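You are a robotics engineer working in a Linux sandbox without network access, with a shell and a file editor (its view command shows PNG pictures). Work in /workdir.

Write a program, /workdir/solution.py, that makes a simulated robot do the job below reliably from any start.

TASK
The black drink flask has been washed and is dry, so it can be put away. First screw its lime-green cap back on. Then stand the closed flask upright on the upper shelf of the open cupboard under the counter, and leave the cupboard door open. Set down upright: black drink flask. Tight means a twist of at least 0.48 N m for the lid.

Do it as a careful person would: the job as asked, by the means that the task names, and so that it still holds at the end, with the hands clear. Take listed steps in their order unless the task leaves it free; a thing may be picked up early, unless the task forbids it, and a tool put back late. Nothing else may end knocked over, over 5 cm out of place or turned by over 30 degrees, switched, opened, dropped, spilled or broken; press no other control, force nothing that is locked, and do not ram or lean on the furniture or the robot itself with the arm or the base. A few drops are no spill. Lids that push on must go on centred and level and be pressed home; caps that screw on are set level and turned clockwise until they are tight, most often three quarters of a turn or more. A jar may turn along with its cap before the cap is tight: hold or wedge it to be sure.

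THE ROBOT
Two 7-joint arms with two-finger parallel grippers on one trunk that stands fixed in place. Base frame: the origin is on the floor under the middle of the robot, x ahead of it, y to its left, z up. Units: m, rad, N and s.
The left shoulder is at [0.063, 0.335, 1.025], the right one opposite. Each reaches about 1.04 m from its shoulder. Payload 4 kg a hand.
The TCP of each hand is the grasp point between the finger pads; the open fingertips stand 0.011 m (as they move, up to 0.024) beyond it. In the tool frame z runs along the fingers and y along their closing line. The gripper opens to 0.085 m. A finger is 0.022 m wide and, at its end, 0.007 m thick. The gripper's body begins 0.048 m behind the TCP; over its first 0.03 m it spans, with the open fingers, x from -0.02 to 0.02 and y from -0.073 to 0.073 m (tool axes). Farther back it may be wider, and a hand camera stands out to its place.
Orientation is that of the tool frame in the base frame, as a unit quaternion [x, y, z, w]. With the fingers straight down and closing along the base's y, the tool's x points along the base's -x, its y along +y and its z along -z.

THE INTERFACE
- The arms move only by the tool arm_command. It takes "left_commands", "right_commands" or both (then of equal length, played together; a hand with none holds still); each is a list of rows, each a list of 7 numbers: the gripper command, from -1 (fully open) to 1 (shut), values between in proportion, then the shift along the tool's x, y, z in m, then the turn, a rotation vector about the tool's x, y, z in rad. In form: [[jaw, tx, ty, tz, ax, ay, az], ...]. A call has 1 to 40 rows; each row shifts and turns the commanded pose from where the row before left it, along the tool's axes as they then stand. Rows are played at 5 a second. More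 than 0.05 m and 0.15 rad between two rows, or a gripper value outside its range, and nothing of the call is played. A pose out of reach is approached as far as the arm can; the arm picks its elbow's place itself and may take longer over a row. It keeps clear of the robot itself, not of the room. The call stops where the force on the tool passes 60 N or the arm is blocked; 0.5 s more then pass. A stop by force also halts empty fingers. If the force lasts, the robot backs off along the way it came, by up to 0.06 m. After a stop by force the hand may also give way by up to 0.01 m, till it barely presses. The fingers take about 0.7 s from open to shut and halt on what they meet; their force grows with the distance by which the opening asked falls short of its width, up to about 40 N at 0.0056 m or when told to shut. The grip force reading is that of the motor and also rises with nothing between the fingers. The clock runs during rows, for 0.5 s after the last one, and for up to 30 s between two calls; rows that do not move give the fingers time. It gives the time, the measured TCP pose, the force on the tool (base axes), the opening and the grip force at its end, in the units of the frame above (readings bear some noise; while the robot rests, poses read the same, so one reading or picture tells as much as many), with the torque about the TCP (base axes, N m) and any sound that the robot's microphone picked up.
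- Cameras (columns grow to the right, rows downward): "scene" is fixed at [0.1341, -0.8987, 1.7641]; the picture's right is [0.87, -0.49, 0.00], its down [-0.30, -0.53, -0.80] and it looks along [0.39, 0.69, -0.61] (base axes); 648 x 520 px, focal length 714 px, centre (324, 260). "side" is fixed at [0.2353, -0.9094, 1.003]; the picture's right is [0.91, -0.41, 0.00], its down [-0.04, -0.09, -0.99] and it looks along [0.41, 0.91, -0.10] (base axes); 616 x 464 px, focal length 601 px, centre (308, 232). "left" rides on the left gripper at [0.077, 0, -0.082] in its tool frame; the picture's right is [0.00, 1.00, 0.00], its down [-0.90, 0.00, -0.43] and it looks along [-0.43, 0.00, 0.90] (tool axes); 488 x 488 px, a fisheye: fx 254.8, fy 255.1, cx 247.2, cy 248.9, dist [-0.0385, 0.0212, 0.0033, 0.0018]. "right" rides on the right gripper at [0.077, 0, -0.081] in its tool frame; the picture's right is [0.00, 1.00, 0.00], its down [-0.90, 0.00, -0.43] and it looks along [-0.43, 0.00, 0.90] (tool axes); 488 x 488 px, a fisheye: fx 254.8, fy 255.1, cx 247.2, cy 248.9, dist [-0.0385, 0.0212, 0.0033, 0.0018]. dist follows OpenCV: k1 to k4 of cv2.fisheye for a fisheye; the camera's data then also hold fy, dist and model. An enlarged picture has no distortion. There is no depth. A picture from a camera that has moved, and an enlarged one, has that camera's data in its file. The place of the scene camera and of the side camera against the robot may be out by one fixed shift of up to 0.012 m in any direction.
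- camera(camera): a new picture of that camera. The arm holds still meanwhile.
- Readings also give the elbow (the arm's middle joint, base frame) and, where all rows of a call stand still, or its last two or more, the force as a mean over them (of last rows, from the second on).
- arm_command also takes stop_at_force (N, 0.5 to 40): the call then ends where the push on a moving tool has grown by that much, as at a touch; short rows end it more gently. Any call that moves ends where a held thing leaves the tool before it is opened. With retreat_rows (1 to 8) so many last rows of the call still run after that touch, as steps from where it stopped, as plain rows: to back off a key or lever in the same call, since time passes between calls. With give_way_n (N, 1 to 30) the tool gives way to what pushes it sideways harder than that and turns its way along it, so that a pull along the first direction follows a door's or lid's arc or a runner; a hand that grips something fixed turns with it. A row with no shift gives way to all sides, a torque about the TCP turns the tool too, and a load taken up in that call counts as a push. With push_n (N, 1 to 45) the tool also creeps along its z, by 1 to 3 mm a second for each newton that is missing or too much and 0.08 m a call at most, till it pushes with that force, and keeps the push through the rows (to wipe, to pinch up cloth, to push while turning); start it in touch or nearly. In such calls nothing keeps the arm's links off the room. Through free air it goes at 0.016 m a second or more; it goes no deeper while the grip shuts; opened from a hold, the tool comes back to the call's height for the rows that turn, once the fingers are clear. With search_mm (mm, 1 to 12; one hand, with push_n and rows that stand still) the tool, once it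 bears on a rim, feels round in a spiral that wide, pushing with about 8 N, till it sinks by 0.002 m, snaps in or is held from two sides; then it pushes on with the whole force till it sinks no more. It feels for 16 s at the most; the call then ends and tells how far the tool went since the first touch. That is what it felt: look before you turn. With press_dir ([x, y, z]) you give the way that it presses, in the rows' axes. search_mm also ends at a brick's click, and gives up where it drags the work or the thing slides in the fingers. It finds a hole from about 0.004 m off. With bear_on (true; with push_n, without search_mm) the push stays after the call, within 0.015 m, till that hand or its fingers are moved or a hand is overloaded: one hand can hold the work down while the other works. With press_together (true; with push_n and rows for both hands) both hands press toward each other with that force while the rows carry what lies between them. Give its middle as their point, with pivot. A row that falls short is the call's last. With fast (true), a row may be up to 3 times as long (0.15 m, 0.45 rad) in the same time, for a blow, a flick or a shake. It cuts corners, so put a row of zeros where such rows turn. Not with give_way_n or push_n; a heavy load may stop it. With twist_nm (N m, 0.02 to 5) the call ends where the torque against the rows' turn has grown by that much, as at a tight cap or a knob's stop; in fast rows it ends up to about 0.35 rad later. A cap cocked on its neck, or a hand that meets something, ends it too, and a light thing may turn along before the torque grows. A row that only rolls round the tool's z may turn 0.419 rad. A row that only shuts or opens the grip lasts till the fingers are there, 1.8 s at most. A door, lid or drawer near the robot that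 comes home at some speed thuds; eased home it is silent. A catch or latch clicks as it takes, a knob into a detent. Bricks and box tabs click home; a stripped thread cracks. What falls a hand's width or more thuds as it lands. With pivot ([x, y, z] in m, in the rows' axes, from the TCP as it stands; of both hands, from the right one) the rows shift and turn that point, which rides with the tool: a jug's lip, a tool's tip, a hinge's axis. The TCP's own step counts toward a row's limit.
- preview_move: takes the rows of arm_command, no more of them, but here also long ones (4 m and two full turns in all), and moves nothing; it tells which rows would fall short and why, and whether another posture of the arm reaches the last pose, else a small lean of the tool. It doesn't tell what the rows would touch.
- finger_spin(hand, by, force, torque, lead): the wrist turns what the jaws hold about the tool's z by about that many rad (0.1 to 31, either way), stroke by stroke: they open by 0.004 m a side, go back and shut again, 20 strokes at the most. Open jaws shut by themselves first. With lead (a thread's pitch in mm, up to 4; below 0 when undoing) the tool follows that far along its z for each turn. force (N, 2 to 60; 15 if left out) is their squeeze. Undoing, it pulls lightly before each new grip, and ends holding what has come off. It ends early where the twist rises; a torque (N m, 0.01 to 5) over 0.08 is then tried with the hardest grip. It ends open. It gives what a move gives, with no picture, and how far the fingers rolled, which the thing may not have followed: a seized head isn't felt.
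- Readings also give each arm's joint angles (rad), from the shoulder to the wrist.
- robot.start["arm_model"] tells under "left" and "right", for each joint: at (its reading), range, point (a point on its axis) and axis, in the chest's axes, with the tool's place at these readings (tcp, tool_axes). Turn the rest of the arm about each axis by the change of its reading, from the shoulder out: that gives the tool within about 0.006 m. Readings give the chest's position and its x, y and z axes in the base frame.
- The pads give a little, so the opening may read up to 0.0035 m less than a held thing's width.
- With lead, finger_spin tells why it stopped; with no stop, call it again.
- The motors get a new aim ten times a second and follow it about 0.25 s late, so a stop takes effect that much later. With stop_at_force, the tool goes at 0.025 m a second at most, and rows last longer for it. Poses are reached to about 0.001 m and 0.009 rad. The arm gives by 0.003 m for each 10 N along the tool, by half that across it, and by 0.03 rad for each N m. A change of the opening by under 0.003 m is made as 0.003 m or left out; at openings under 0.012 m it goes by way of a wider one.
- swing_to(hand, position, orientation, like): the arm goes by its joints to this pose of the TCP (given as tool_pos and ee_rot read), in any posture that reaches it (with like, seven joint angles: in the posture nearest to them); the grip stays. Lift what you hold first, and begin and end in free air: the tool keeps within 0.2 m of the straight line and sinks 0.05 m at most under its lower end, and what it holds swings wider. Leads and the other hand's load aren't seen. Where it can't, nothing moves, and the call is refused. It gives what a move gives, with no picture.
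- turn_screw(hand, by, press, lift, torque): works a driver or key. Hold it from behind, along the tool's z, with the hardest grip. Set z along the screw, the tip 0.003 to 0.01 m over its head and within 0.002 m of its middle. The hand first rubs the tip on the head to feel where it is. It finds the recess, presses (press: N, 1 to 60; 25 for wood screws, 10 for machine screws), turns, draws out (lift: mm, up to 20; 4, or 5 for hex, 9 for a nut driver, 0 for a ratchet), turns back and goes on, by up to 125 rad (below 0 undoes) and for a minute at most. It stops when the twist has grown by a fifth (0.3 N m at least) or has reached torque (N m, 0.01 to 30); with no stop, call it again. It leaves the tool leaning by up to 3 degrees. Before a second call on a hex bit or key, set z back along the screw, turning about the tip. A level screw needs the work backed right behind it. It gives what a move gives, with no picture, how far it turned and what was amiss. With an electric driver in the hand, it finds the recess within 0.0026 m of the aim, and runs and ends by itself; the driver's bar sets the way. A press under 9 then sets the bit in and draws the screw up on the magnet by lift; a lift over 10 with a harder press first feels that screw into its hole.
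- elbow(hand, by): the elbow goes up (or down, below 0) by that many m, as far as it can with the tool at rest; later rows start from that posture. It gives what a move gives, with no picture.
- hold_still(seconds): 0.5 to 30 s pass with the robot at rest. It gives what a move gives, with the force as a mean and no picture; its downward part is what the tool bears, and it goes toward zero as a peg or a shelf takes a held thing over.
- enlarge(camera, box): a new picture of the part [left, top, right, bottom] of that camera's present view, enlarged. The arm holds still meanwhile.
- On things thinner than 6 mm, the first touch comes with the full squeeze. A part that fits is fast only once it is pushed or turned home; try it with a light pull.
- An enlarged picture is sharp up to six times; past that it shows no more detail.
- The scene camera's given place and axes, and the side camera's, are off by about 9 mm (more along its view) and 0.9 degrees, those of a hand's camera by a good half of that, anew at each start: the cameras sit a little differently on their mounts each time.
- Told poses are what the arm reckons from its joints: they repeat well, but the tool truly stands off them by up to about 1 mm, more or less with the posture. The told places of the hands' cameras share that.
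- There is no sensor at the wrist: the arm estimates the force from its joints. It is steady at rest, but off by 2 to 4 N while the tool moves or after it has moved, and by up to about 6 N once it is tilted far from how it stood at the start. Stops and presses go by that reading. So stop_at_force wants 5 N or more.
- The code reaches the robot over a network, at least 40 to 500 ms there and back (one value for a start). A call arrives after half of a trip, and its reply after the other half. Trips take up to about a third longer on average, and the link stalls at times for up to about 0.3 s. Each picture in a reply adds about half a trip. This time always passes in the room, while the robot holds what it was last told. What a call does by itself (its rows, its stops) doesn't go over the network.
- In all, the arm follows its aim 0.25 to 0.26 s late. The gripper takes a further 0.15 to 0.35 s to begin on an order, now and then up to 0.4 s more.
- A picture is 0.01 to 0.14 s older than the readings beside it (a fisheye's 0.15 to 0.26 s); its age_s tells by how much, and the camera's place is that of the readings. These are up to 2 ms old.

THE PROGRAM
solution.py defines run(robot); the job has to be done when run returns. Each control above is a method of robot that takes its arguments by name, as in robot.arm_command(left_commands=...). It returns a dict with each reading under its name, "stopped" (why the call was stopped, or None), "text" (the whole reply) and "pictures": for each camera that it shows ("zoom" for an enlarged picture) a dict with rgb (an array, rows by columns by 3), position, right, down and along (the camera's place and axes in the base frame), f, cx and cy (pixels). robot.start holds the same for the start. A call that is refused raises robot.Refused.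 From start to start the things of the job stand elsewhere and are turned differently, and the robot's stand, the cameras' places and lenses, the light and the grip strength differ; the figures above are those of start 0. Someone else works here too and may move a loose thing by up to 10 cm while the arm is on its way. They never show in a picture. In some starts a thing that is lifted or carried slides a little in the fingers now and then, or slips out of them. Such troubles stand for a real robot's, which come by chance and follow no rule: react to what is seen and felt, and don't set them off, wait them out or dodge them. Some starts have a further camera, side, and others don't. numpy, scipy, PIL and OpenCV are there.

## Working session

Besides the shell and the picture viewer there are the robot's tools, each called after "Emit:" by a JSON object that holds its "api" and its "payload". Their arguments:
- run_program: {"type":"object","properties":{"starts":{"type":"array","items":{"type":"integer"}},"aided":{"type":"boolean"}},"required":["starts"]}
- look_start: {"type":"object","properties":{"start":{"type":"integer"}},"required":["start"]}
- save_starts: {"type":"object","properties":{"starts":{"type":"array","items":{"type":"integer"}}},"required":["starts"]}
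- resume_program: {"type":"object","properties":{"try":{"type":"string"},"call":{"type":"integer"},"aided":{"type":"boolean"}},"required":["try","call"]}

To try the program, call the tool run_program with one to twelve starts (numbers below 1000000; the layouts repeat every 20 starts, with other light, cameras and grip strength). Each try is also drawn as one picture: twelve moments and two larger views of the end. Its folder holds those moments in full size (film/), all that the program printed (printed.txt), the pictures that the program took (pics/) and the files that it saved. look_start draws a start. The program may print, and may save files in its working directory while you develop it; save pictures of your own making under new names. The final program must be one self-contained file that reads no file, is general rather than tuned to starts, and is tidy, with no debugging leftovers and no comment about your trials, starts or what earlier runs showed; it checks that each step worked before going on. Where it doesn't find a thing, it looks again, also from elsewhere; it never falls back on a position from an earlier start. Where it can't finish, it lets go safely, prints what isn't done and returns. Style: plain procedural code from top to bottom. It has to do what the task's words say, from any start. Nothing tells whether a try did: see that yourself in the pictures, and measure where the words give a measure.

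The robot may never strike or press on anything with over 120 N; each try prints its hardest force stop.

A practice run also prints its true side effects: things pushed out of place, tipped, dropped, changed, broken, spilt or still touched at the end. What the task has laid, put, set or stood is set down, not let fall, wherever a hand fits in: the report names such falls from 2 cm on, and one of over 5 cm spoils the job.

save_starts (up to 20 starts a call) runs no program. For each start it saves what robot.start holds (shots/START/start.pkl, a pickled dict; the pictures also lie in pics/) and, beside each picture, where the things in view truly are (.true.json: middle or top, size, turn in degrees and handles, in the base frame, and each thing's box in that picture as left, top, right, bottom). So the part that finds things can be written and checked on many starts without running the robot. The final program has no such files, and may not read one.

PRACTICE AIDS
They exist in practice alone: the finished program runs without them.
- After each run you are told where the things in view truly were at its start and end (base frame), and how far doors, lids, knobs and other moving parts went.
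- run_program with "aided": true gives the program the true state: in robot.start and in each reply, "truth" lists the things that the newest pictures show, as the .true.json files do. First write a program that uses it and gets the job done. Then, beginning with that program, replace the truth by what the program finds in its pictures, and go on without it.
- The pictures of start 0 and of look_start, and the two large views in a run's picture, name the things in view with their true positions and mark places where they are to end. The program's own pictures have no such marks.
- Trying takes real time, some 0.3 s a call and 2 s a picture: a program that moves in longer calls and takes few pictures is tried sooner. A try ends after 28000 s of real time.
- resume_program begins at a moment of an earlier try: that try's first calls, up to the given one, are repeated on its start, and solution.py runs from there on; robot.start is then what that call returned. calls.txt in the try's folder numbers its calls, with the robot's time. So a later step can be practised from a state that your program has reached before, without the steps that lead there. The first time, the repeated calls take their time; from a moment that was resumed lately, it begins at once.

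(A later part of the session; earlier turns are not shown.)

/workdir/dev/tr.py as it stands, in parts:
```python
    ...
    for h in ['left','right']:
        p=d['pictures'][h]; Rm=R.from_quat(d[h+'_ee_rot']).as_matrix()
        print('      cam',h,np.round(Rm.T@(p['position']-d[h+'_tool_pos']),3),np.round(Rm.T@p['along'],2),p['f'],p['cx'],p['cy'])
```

```bash
cd /workdir; cat > dev/cam.py <<'E'
import numpy as np, cv2, pickle
def ray(p,uv):
    uv=np.atleast_2d(np.asarray(uv,float))
    x=(uv[:,0]-p['cx'])/p['f']; y=(uv[:,1]-p['cy'])/p.get('fy',p['f'])
    if p.get('model')=='fisheye':
        td=np.hypot(x,y); t=td.copy(); k=p['dist']
        for _ in range(10):
            t2=t*t
            t-= (t*(1+k[0]*t2+k[1]*t2**2+k[2]*t2**3+k[3]*t2**4)-td)/(1+3*k[0]*t2+5*k[1]*t2**2+7*k[2]*t2**3+9*k[3]*t2**4)
        s=np.sin(t)/np.maximum(td,1e-9); d=np.stack([x*s,y*s,np.cos(t)],1)
    else:
        d=np.stack([x,y,np.ones_like(x)],1); d/=np.linalg.norm(d,axis=1)[:,None]
    return d@np.array([p['right'],p['down'],p['along']])
def proj(p,X):
    X=np.asarray(X,float)
    c=(X-p['position'])@np.array([p['right'],p['down'],p['along']]).T
    if p.get('model')=='fisheye':
        r=np.hypot(c[...,0],c[...,1]); t=np.arctan2(r,c[...,2]); k=p['dist']; t2=t*t
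        s=t*(1+k[0]*t2+k[1]*t2**2+k[2]*t2**3+k[3]*t2**4)/np.maximum(r,1e-9)
    else: s=1/np.maximum(c[...,2],1e-6)
    return np.stack([p['cx']+p['f']*c[...,0]*s,p['cy']+p.get('fy',p['f'])*c[...,1]*s],-1)
def onplane(p,uv,ax,val):
    d=ray(p,uv); o=np.asarray(p['position']); return o+d*((val-o[ax])/d[:,ax])[:,None]
def ortho(p,z,x0=0.1,x1=1.1,y0=-0.7,y1=0.7,res=0.002):
    xs=np.arange(x1,x0,-res); ys=np.arange(y1,y0,-res)
    X=np.stack(np.broadcast_arrays(xs[:,None],ys[None,:],z),-1)
    uv=proj(p,X).astype(np.float32)
    return cv2.remap(p['rgb'],uv[...,0],uv[...,1],cv2.INTER_LINEAR)
def load(s): return pickle.load(open(f'/workdir/shots/{s}/start.pkl','rb'))
E
cat > dev/o1.py <<'E'
import sys; sys.path.insert(0,'dev')
from cam import *
ims=[]
for s in [8,10,11,3,14,6]:
    d=load(s); im=ortho(d['pictures']['right'],0.75,x0=0.0).copy()
    for x in np.arange(0.1,1.1,0.1):
        r=int((1.1-x)/0.002); cv2.line(im,(0,r),(700,r),(255,255,0),1); cv2.putText(im,'%.1f'%x,(0,r),0,0.5,(255,0,0),1)
    for y in np.arange(-0.6,0.7,0.1):
        c=int((0.7-y)/0.002); cv2.line(im,(c,0),(c,600),(255,255,0),1); cv2.putText(im,'%.1f'%y,(c,12),0,0.4,(255,0,0),1)
    cv2.putText(im,str(s),(650,500),0,1,(255,0,0),2)
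    ims.append(im)
cv2.imwrite('view/a.png',np.vstack([np.hstack(ims[:2]),np.hstack(ims[2:4])])[...,::-1])
E
python3 dev/o1.py
```

```text
(no output)
```

View /workdir/view/a.png

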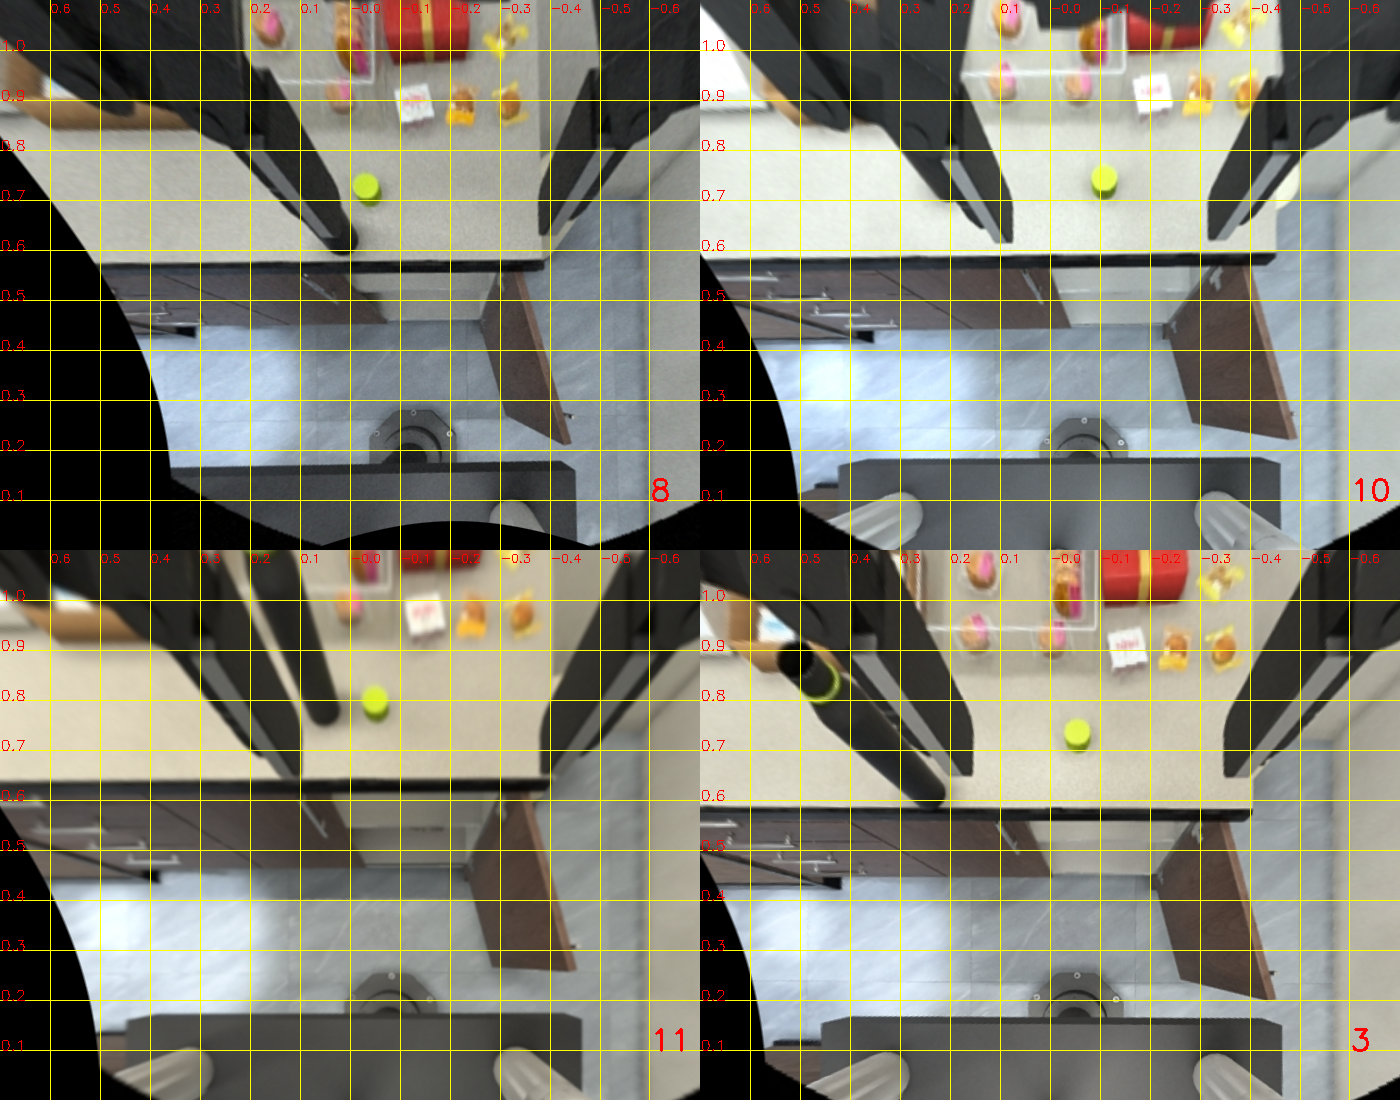

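View /workdir/runs/002_start13/pics/000_scene.png

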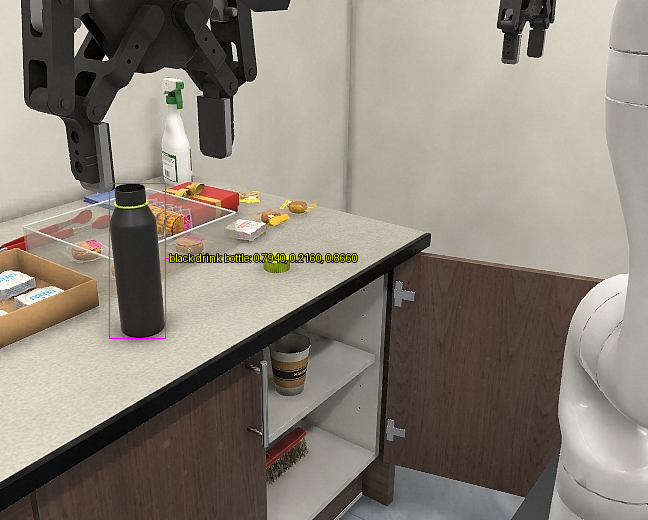

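```bash
cd /workdir; python3 -c "
import cv2,numpy as np
a=cv2.imread('shots/12/pics/000_side.png')[0:130,300:500]
b=cv2.imread('shots/9/pics/000_scene.png')[0:170,270:500]
c=cv2.imread('shots/1/pics/000_scene.png')[0:280,250:560]
d=cv2.imread('shots/15/pics/000_scene.png')[130:390,30:260]
f=lambda i:cv2.resize(i,(int(i.shape[1]*480/i.shape[0]),480),interpolation=cv2.INTER_CUBIC)
cv2.imwrite('view/a.png',np.hstack([f(b),f(c),f(d)]))"
```

```text
(no output)
```

View /workdir/view/a.png

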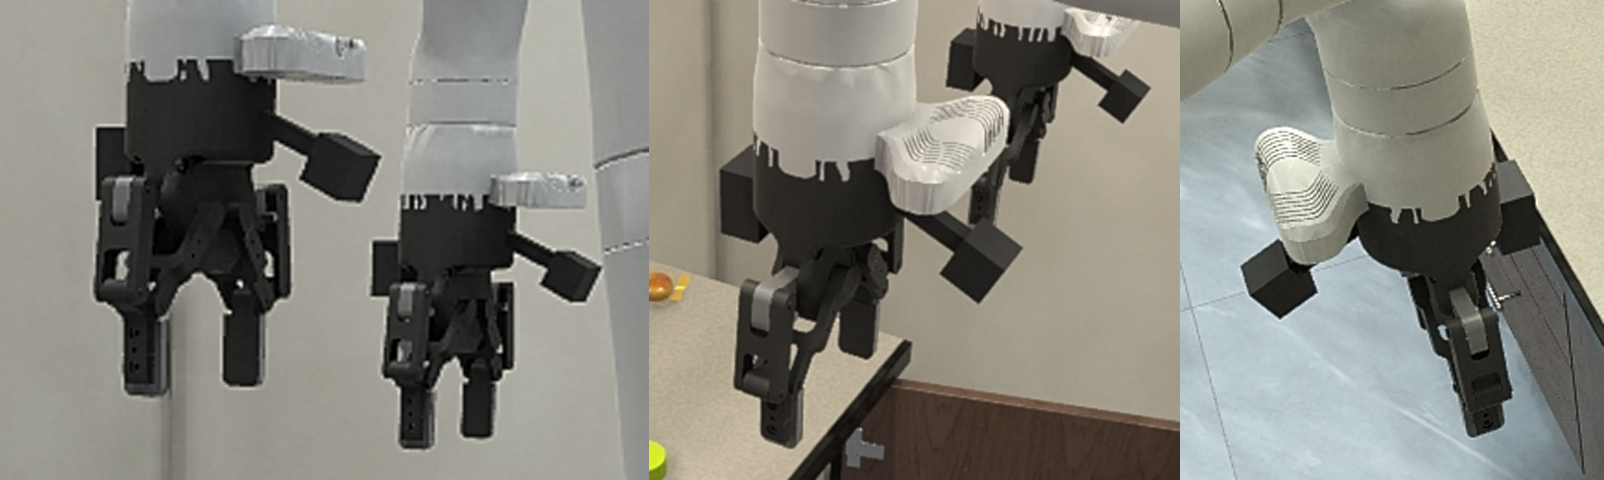

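```bash
cd /workdir; cat > dev/o2.py <<'E'
import sys; sys.path.insert(0,'dev')
from cam import *
import json
for s in range(20):
    d=load(s); p=d['pictures']['right']; im=ortho(p,0.75,x0=0.3,x1=1.0,y0=-0.6,y1=0.2).astype(float).mean(2)
    yc=d['right_tool_pos'][1]
    ed=[]
    for y in [yc-0.1,yc+0.05]:
        c=int((0.2-y)/0.002); col=im[:,c-5:c+5].mean(1)
        i=np.argmax(col[2:]*-1+col[:-2]+1e3*(np.arange(len(col)-2)>120))+1
        ed.append(1.0-i*0.002)
    hsv=cv2.cvtColor(p['rgb'],cv2.COLOR_RGB2HSV)
    m=((hsv[...,0]>30)&(hsv[...,0]<50)&(hsv[...,1]>120)&(hsv[...,2]>70)).astype(np.uint8)
    n,l,st,ce=cv2.connectedComponentsWithStats(m); k=1+np.argmax(st[1:,4])
    cap=onplane(p,ce[k],2,0.761)[0]
    t=[x for x in json.load(open(f'shots/{s}/pics/000_scene.true.json'))['things'] if 'bottle' in x['name']][0]
    print(s,np.round(ed,3),'cap',np.round(cap[:2],3),'r=%.3f'%np.hypot(cap[0]-0.063,cap[1]+0.335),'flask',t['centre'][:2],'hsv',np.median(hsv[l==k],0))
E
python3 dev/o2.py
```

```text
0 [0.6 0.6] cap [ 0.74  -0.041] r=0.738 flask [0.783, 0.076] hsv [ 34. 203. 190.]
1 [0.594 0.594] cap [ 0.731 -0.049] r=0.726 flask [0.659, 0.153] hsv [ 33.  200.5 226. ]
2 [0.59 0.59] cap [ 0.707 -0.007] r=0.722 flask [0.7, 0.157] hsv [ 31. 211. 138.]
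3 [0.584 0.584] cap [ 0.719 -0.055] r=0.713 flask [0.622, 0.244] hsv [ 34. 168. 246.]
4 [0.596 0.596] cap [ 0.732 -0.054] r=0.725 flask [0.665, 0.287] hsv [ 32. 191. 221.]
5 [0.638 0.636] cap [0.768 0.004] r=0.782 flask [0.8, 0.257] hsv [ 31. 198. 220.]
6 [0.594 0.594] cap [ 0.728 -0.107] r=0.703 flask [0.76, 0.007] hsv [ 34.  191.5 239. ]
7 [0.602 0.6  ] cap [ 0.739 -0.152] r=0.700 flask [0.721, 0.153] hsv [ 34. 196. 235.]
8 [0.582 0.582] cap [ 0.711 -0.039] r=0.712 flask [0.637, 0.005] hsv [ 36. 190. 228.]
9 [0.646 0.644] cap [ 0.788 -0.096] r=0.763 flask [0.662, 0.147] hsv [ 35. 195. 209.]
10 [0.594 0.59 ] cap [ 0.724 -0.107] r=0.699 flask [0.736, 0.217] hsv [ 34. 165. 254.]
11 [0.644 0.642] cap [ 0.78  -0.052] r=0.771 flask [0.779, 0.054] hsv [ 34.  192.  231.5]
12 [0.584 0.588] cap [ 0.7   -0.059] r=0.694 flask [0.675, 0.285] hsv [ 32. 202. 147.]
13 [0.65 0.65] cap [ 0.786 -0.108] r=0.758 flask [0.794, 0.216] hsv [ 36. 180. 254.]
14 [0.644 0.644] cap [ 0.78  -0.003] r=0.790 flask [0.855, 0.278] hsv [ 32. 197. 228.]
15 [0.65  0.646] cap [ 0.79  -0.098] r=0.765 flask [0.816, 0.174] hsv [ 33. 195. 240.]
16 [0.596 0.596] cap [ 0.729 -0.153] r=0.690 flask [0.743, 0.213] hsv [ 35. 196. 207.]
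17 [0.592 0.592] cap [ 0.726 -0.055] r=0.720 flask [0.702, 0.2] hsv [ 32. 172. 250.]
18 [0.592 0.594] cap [ 0.728 -0.106] r=0.703 flask [0.772, 0.231] hsv [ 33.  196.  221.5]
19 [0.592 0.594] cap [ 0.711 -0.044] r=0.711 flask [0.739, 0.338] hsv [ 32. 193. 135.]
```

```bash
cd /workdir; cat > dev/kin.py <<'E'
import numpy as np, pickle
from scipy.spatial.transform import Rotation as R
from scipy.optimize import least_squares
D=pickle.load(open('/workdir/shots/0/start.pkl','rb'))
M=D['arm_model']; CH=np.array(D['chest position'])
def fk(h,q):
    m=M[h]; Rm=np.eye(3); t=np.zeros(3); pts=[]
    for i in range(7):
        p=np.array(m['point'][i]); pts.append(Rm@p+t+CH)
        r=R.from_rotvec(np.array(m['axis'][i])/np.linalg.norm(m['axis'][i])*(q[i]-m['at'][i])).as_matrix()
        t=t+Rm@(p-r@p); Rm=Rm@r
    return Rm@np.array(m['tcp'])+t+CH, Rm@np.array(m['tool_axes']).T, np.array(pts)
def ik(h,pos,rot,q0,w=0.01):
    lo,hi=np.array(M[h]['range']).T
    def f(q):
        p,r,_=fk(h,q)
        return np.r_[(p-pos)*3,R.from_matrix(r@rot.T).as_rotvec(),w*(q-q0)]
    s=least_squares(f,np.clip(q0,lo+.06,hi-.06),bounds=(lo+.05,hi-.05))
    p,r,pts=fk(h,s.x)
    return s.x,np.linalg.norm(p-pos),R.from_matrix(r@rot.T).magnitude(),pts
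def side(yaw,pitch=0):
    y,p=np.radians([yaw,pitch])
    z=np.array([np.cos(y)*np.cos(p),np.sin(y)*np.cos(p),-np.sin(p)]); yy=np.array([np.sin(y),-np.cos(y),0])
    return np.stack([np.cross(yy,z),yy,z],1)
def down(yaw,tilt=0):
    return side(yaw,90-tilt)@np.diag([-1,-1,1.])
if __name__=='__main__':
    np.set_printoptions(precision=2,suppress=True,linewidth=150)
    print(side(0),down(0))
    for h,pos,rot,q0 in [
      ('right',[0.52,-0.15,0.62],side(0,20),[0.5,1.2,0,1.5,0,-1,-0.6]),
      ('right',[0.50,-0.15,0.60],side(0,35),[0.5,1.2,0,1.5,0,-1,-0.6]),
      ('right',[0.52,-0.15,0.58],side(-35,0),[0.5,1.2,0,1.5,0,-1,-0.6]),
      ('right',[0.73,-0.15,0.58],side(0,0),[0.5,1.2,0,1.5,0,-1,-0.6]),
      ('right',[0.79,-0.25,0.58],side(-10,0),[0.5,1.2,0,1.5,0,-1,-0.6]),
      ('left',[0.62,0.24,0.87],side(-60,0),[0.,1.,0,1.8,0,-1,-0.6]),
      ('left',[0.62,0.24,0.87],side(-30,0),[0.,1.,0,1.8,0,-1,-0.6]),
      ('left',[0.85,0.28,0.87],side(-30,0),[0.,1.,0,1.8,0,-1,-0.6]),
      ('left',[0.68,-0.2,0.87],side(-50,0),[0.,1.,0,1.8,0,-1,-0.6]),
      ('left',[0.53,-0.15,0.87],side(-45,0),[0.,1.,0,1.8,0,-1,-0.6]),
      ('left',[0.53,-0.15,0.57],side(-45,0),[0.,1.,0,1.8,0,-1,-0.6]),
      ('left',[0.78,-0.15,0.57],side(-35,0),[0.,1.,0,1.8,0,-1,-0.6]),
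      ('right',[0.69,-0.2,1.0],down(0,0),[0.2,1.,0,1,0,1,2.5]),
      ('right',[0.78,0,0.76],down(25,20),[0.2,1.,0,1,0,1,2.5]),
      ]:
        q,e,er,pts=ik(h,np.array(pos),rot,np.array(q0,float)); print(h,pos,q,'err %.3f %.3f'%(e,er),'elb',pts[3],'wr',pts[5])
E
python3 dev/kin.py
```

```text
[[ 0.  0.  1.]
 [ 0. -1.  0.]
 [ 1.  0. -0.]] [[-1.  0.  0.]
 [ 0.  1.  0.]
 [-0.  0. -1.]]
right [0.52, -0.15, 0.62] [ 0.84  1.66  0.03  2.07 -0.77 -1.61 -0.44] err 0.000 0.000 elb [ 0.34 -0.02  0.99] wr [ 0.23 -0.15  0.73]
right [0.5, -0.15, 0.6] [ 0.83  1.52  0.06  2.17 -0.62 -1.33 -0.44] err 0.000 0.000 elb [ 0.35 -0.02  1.05] wr [ 0.25 -0.15  0.78]
right [0.52, -0.15, 0.58] [ 0.77  1.95 -0.39  1.21 -1.22 -1.93  0.09] err 0.000 0.000 elb [ 0.35 -0.06  0.87] wr [0.27 0.03 0.58]
right [0.73, -0.15, 0.58] [ 0.53  1.89  0.09  1.25 -0.55 -1.52 -0.07] err 0.000 0.000 elb [ 0.41 -0.13  0.89] wr [ 0.42 -0.15  0.58]
right [0.79, -0.25, 0.58] [ 0.37  1.89  0.1   1.1  -0.58 -1.4  -0.  ] err 0.000 0.000 elb [ 0.43 -0.19  0.89] wr [ 0.49 -0.2   0.58]
left [0.62, 0.24, 0.87] [-0.24  1.21  0.25  1.79  1.34 -1.77 -0.2 ] err 0.000 0.000 elb [0.44 0.43 1.17] wr [0.47 0.51 0.87]
left [0.62, 0.24, 0.87] [-0.02  1.23  0.24  2.24  0.67 -1.96  0.01] err 0.000 0.000 elb [0.46 0.34 1.16] wr [0.35 0.39 0.87]
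left [0.85, 0.28, 0.87] [-0.04  1.27  0.27  1.46  0.64 -1.38 -0.45] err 0.000 0.000 elb [0.46 0.35 1.15] wr [0.58 0.43 0.87]
left [0.68, -0.2, 0.87] [ 0.63  1.24  0.04  1.53  0.27 -1.22 -0.14] err 0.000 0.000 elb [0.38 0.1  1.16] wr [0.48 0.04 0.87]
left [0.53, -0.15, 0.87] [ 0.79  1.19 -0.02  2.04 -0.01 -1.66  0.01] err 0.000 0.000 elb [0.34 0.06 1.18] wr [0.31 0.07 0.87]
left [0.53, -0.15, 0.57] [ 0.8   1.92 -0.    1.33 -0.02 -1.68 -0.  ] err 0.000 0.000 elb [0.34 0.05 0.88] wr [0.31 0.07 0.57]
left [0.78, -0.15, 0.57] [ 0.59  2.07  0.08  0.44 -0.02 -0.94 -0.06] err 0.000 0.000 elb [0.37 0.13 0.82] wr [0.53 0.03 0.57]
right [0.69, -0.2, 1.0] [ 0.18  0.9  -0.06  0.6   0.05  1.64  2.92] err 0.000 0.000 elb [ 0.39 -0.27  1.29] wr [ 0.69 -0.2   1.31]
right [0.78, 0, 0.76] [ 0.34  1.24 -0.29  0.73  0.35  0.85  3.  ] err 0.000 0.000 elb [ 0.44 -0.2   1.16] wr [ 0.68 -0.04  1.05]
```

```bash
cd /workdir; cat > dev/base.py <<'E'
import numpy as np, cv2, pickle
from scipy.spatial.transform import Rotation as R
S={}
def side(yaw,pitch=0):
    y,p=np.radians([yaw,pitch])
    z=np.array([np.cos(y)*np.cos(p),np.sin(y)*np.cos(p),-np.sin(p)]); yy=np.array([np.sin(y),-np.cos(y),0])
    return np.stack([np.cross(yy,z),yy,z],1)
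def down(yaw,tilt=0):
    return side(yaw,90-tilt)@np.diag([-1,-1,1.])
def note(r,tag=''):
    S['r']=r
    print('##',tag,' | '.join(l for l in r['text'].split('\n') if not l.startswith('chest')))
    return r
def pose(h):
    r=S['r']; return np.array(r[h+'_tool_pos']),R.from_quat(r[h+'_ee_rot']).as_matrix()
def rows_to(p0,r0,p1,r1,jaw,step=0.04,astep=0.13):
    rv=R.from_matrix(r0.T@r1).as_rotvec()
    n=max(1,int(np.ceil(max(np.linalg.norm(p1-p0)/step,np.linalg.norm(rv)/astep))))
    return [[jaw,*map(float,(r0@R.from_rotvec(rv*i/n).as_matrix()).T@(p1-p0)/n),*map(float,rv/n)] for i in range(n)]
def move(robot,h,p,rot=None,jaw=-1,step=0.04,**k):
    p0,r0=pose(h)
    rows=rows_to(p0,r0,np.array(p,float),r0 if rot is None else rot,jaw,step)
    return note(robot.arm_command(**{h+'_commands':rows},**k),f'move {h} {np.round(p,4)}')
def swing(robot,h,p,rot,like=None):
    k={} if like is None else {'like':like}
    return note(robot.swing_to(hand=h,position=list(map(float,p)),orientation=R.from_matrix(rot).as_quat().tolist(),**k),'swing')
def keep(name,r):
    pickle.dump({k:v for k,v in r.items()},open(name+'.pkl','wb'))
E
cat dev/base.py - > solution.py <<'E'
def run(robot):
    S['r']=robot.start
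    swing(robot,'right',[0.50,-0.15,1.05],side(0,45),[0.7,0.6,0,2.0,-0.5,-0.5,-0.4])
    move(robot,'right',[0.50,-0.15,0.8],side(-10,35))
    r=move(robot,'right',[0.52,-0.15,0.58],side(-10,15))
    print(r.keys(), r['pictures'].keys())
    r=robot.camera(camera='right'); keep('look1',r); print(r.keys(), r['text'])
E
```

```text
(no output)
```

Emit:
{"api": "run_program", "payload": {"starts": [13]}}

```text
start 13: the program ran to its end; ended at 19 s after 4 calls; force stops 0; side effects: none; picture: runs/003_start13/film.png
truly, at the start (base frame, m): black drink bottle middle [0.794, 0.216, 0.866], turned 95.0 degrees
truly, at the end (base frame, m): black drink bottle middle [0.794, 0.216, 0.866], turned 95.0 degrees; top counter cupboard shelf top [0.989, 0.043, 0.444], turned -90.0 degrees; paper cup middle [0.796, -0.157, 0.5], turned -90.0 degrees; lid middle [0.78, -0.1, 0.761], turned -90.0 degrees; right counter cupboard door middle [0.473, -0.455, 0.434], turned to 105.0 degrees (shut 0.0, open 108.0)
truly, parts that move: right counter cupboard door turns from 0 (shut) to 108 (open) degrees: 105 at the start, 105 to 105 on the way, 105 at the end
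1] | left_width: 0.0851 | left_gripper_force: 0.1 | left_joint angles: [-0.696, 0.094, 0.152, 1.302, -0.014, 1.747, -2.297] | left_elbow: [0.087, 0.3599, 1.4439] | right_tool_pos: [0.5002, -0.1503, 1.0498] | right_ee_rot: [0.924, 0.001, 0.383, 0.003] | right_wrist_force: [-0.1, -0.8, 1.6] | right_wrist_torque: [0.18, -0.11, -0.1] | right_width: 0.0851 | right_gripper_force: 0.1 | right_joint angles: [1.913, 0.117, 1.363, 2.133, 0.789, 0.422, -1.227] | right_elbow: [0.0511, -0.2749, 1.442]
## move right [ 0.5  -0.15  0.8 ] t: 13.9 | left_tool_pos: [0.2977, 0.5874, 1.1887] | left_ee_rot: [0.0, 1.0, 0.0, 0.0] | left_wrist_force: [0.2, -0.1, 0.5] | left_wrist_torque: [-0.04, 0.04, -0.09] | left_width: 0.0851 | left_gripper_force: 0.1 | left_joint angles: [-0.696, 0.094, 0.152, 1.302, -0.014, 1.747, -2.297] | left_elbow: [0.087, 0.3599, 1.4439] | right_tool_pos: [0.4996, -0.1489, 0.7997] | right_ee_rot: [0.884, -0.079, 0.46, 0.037] | right_wrist_force: [0.0, -0.4, 2.1] | right_wrist_torque: [0.13, 0.14, -0.24] | right_width: 0.0851 | right_gripper_force: 0.0 | right_joint angles: [1.625, 1.295, 1.133, 2.382, 0.257, -0.483, -1.66] | right_elbow: [0.047, 0.0761, 1.1338] | right joints allow a turn about the tool's z of: [3.491, -2.443]
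## move right [ 0.52 -0.15  0.58] t: 18.6 | left_tool_pos: [0.2977, 0.5874, 1.1887] | left_ee_rot: [0.0, 1.0, 0.0, 0.0] | left_wrist_force: [0.2, -0.2, 0.5] | left_wrist_torque: [0.0, 0.02, -0.07] | left_width: 0.0851 | left_gripper_force: 0.3 | left_joint angles: [-0.696, 0.094, 0.152, 1.304, -0.014, 1.747, -2.297] | left_elbow: [0.087, 0.3599, 1.4439] | right_tool_pos: [0.5205, -0.1496, 0.5806] | right_ee_rot: [0.79, -0.069, 0.607, 0.052] | right_wrist_force: [-0.5, 1.0, 2.5] | right_wrist_torque: [0.19, -0.06, -0.63] | right_width: 0.0851 | right_gripper_force: 0.0 | right_joint angles: [1.318, 1.81, 0.344, 1.817, -1.262, -1.054, -0.583] | right_elbow: [0.1679, 0.0641, 0.923] | right joints allow a turn about the tool's z of: [3.142, 0.0]
dict_keys(['stopped', 'text', 't', 'left_tool_pos', 'left_ee_rot', 'left_wrist_force', 'left_wrist_torque', 'left_width', 'left_gripper_force', 'left_joint angles', 'left_elbow', 'right_tool_pos', 'right_ee_rot', 'right_wrist_force', 'right_wrist_torque', 'right_width', 'right_gripper_force', 'right_joint angles', 'right_elbow', "right joints allow a turn about the tool's z of", 'chest position', 'chest axes', 'pictures']) dict_keys([])
dict_keys(['stopped', 'text', 'taken', 'pictures']) taken
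```

View /workdir/runs/003_start13/film.png

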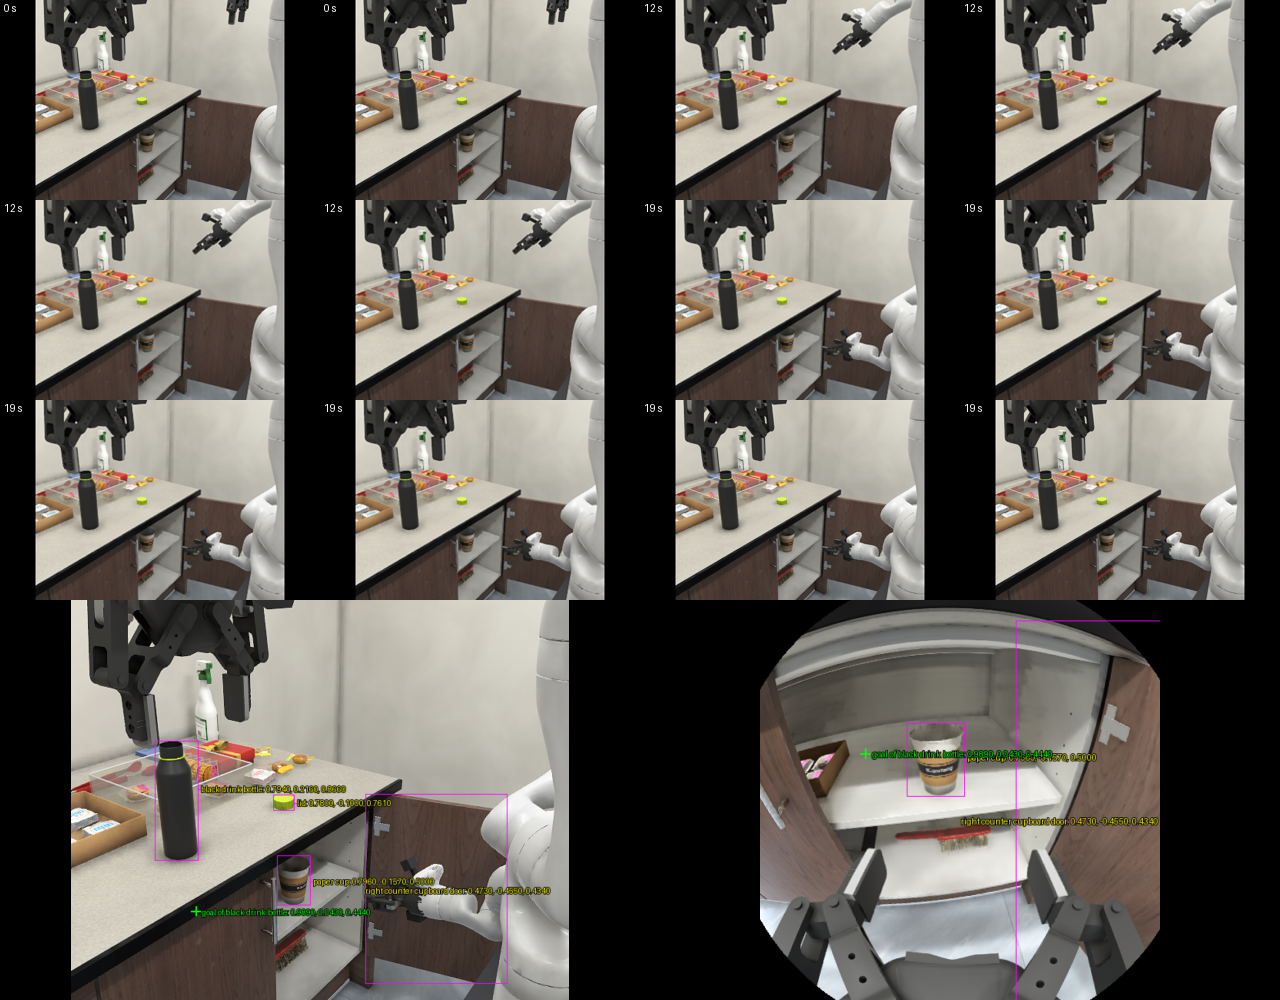

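```bash
cd /workdir; ls -R runs/003_start13; cat runs/003_start13/calls.txt | cut -c1-300
```

```text
runs/003_start13:
calls.txt
film
film.png
look1.pkl
pics
printed.txt
solution.py

runs/003_start13/film:
00_0s.png
01_0s.png
02_12s.png
03_12s.png
04_12s.png
05_12s.png
06_19s.png
07_19s.png
08_19s.png
09_19s.png
10_19s.png
11_19s.png

runs/003_start13/pics:
000_left.json
000_left.png
000_right.json
000_right.png
000_scene.json
000_scene.png
006_right.json
006_right.png
1 11.7 s swing_to
2 13.9 s arm_command
3 18.6 s arm_command
4 18.9 s camera
```

```bash
cd /workdir; cat > dev/f1.py <<'E'
import sys; sys.path.insert(0,'dev')
from cam import *
from scipy.spatial.transform import Rotation as R
ims=[]
for s,h in [(3,'right'),(10,'right'),(15,'right')]:
    d=load(s); p=d['pictures'][h]; Rm=R.from_quat(d[h+'_ee_rot']).as_matrix(); t=np.array(d[h+'_tool_pos'])
    im=(255*(p['rgb']/255.)**0.6).astype(np.uint8)
    k=4; x0,y0=50,270
    im=cv2.resize(im[y0:y0+100,x0:x0+400],None,fx=k,fy=k,interpolation=cv2.INTER_CUBIC)
    for sg in (-1,1):
        P=np.array([[.011,sg*.0425,-.026],[.011,sg*.0425,.011],[-.011,sg*.0425,.011],[-.011,sg*.0425,-.026]])
        uv=(proj(p,P@Rm.T+t)-[x0,y0]+0.0)*k
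        cv2.polylines(im,[uv.astype(np.int32)],True,(255,0,0),1)
    ims.append(im)
cv2.imwrite('view/a.png',np.vstack(ims)[...,::-1])
E
python3 dev/f1.py
```

```text
(no output)
```

View /workdir/view/a.png

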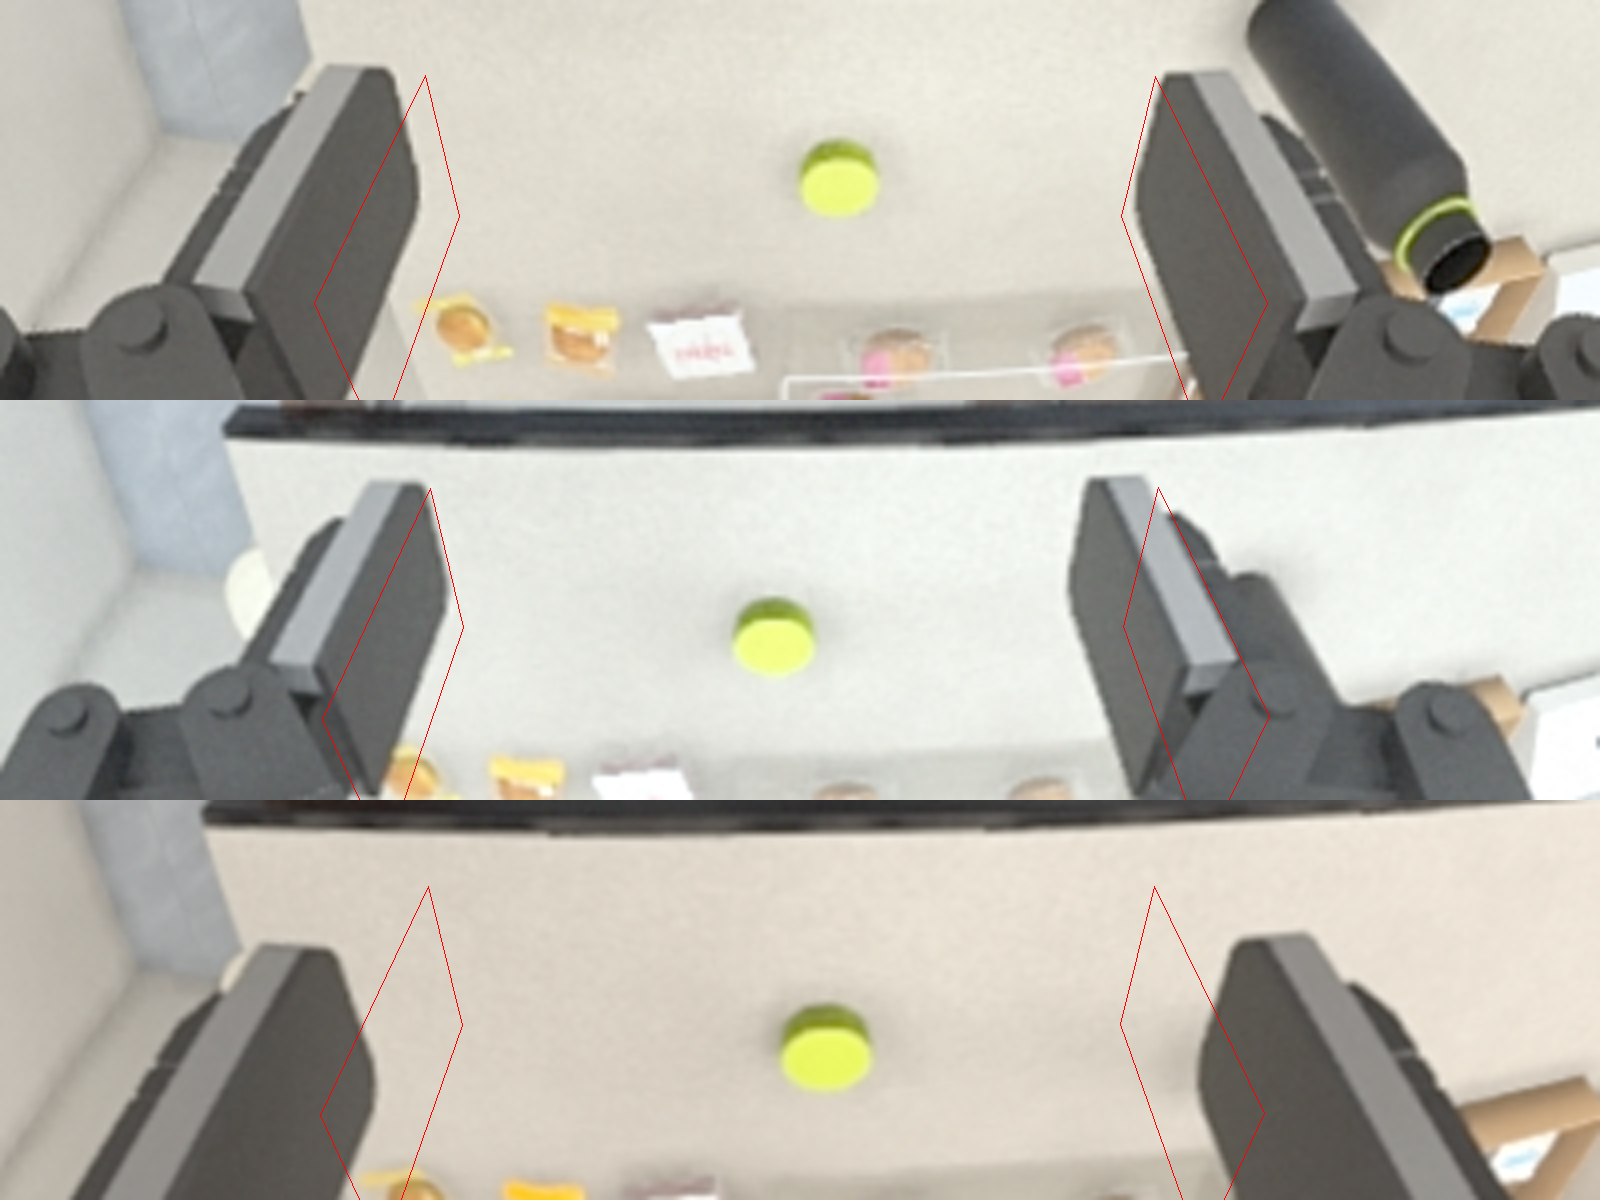

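```bash
cd /workdir; sed -i "s/^    print('##',tag.*/    if not S.get('quiet'): print('##',tag,r['t'],r['stopped'],*[f\"{k}={r[k]}\" for k in r if k.startswith(S.get('h','right')+'_')])/" dev/base.py; cat dev/base.py - > solution.py <<'E'
P=[]
def pic(robot,h):
    robot.hold_still(seconds=0.5) if 0 else None
    p=robot.camera(camera=h)['pictures'][h]; p['tcp'],p['rot']=pose(h); p['hand']=h; P.append(p)
def run(robot):
    S['r']=robot.start; S['quiet']=1
    for h in ('left','right'):
        p=dict(robot.start['pictures'][h]); p['tcp'],p['rot']=pose(h); p['hand']=h; P.append(p)
    swing(robot,'left',[0.55,0.35,1.12],side(-30,45),[-0.1,0.5,0,1.8,0.3,-0.3,-0.3]); pic(robot,'left')
    move(robot,'left',[0.55,0.42,1.05],side(-50,10)); pic(robot,'left')
    print(S['r']['left_joint angles'])
    move(robot,'right',[0.5,-0.15,1.05],down(10,30)); pic(robot,'right')
    swing(robot,'right',[0.50,-0.15,1.05],side(0,45),[0.5,0.4,0,2.0,-0.5,0.0,-0.4]); pic(robot,'right')
    print(S['r']['right_joint angles'])
    move(robot,'right',[0.50,-0.15,0.85],side(-20,25)); pic(robot,'right')
    move(robot,'right',[0.52,-0.15,0.58],side(-15,15)); pic(robot,'right')
    move(robot,'right',[0.54,-0.1,0.56],side(-20,0)); pic(robot,'right')
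    print(S['r']['right_joint angles'],S['r']['right_elbow'],S['r']['right_tool_pos'])
    pickle.dump(P,open('P.pkl','wb'))
E
```

```text
(no output)
```

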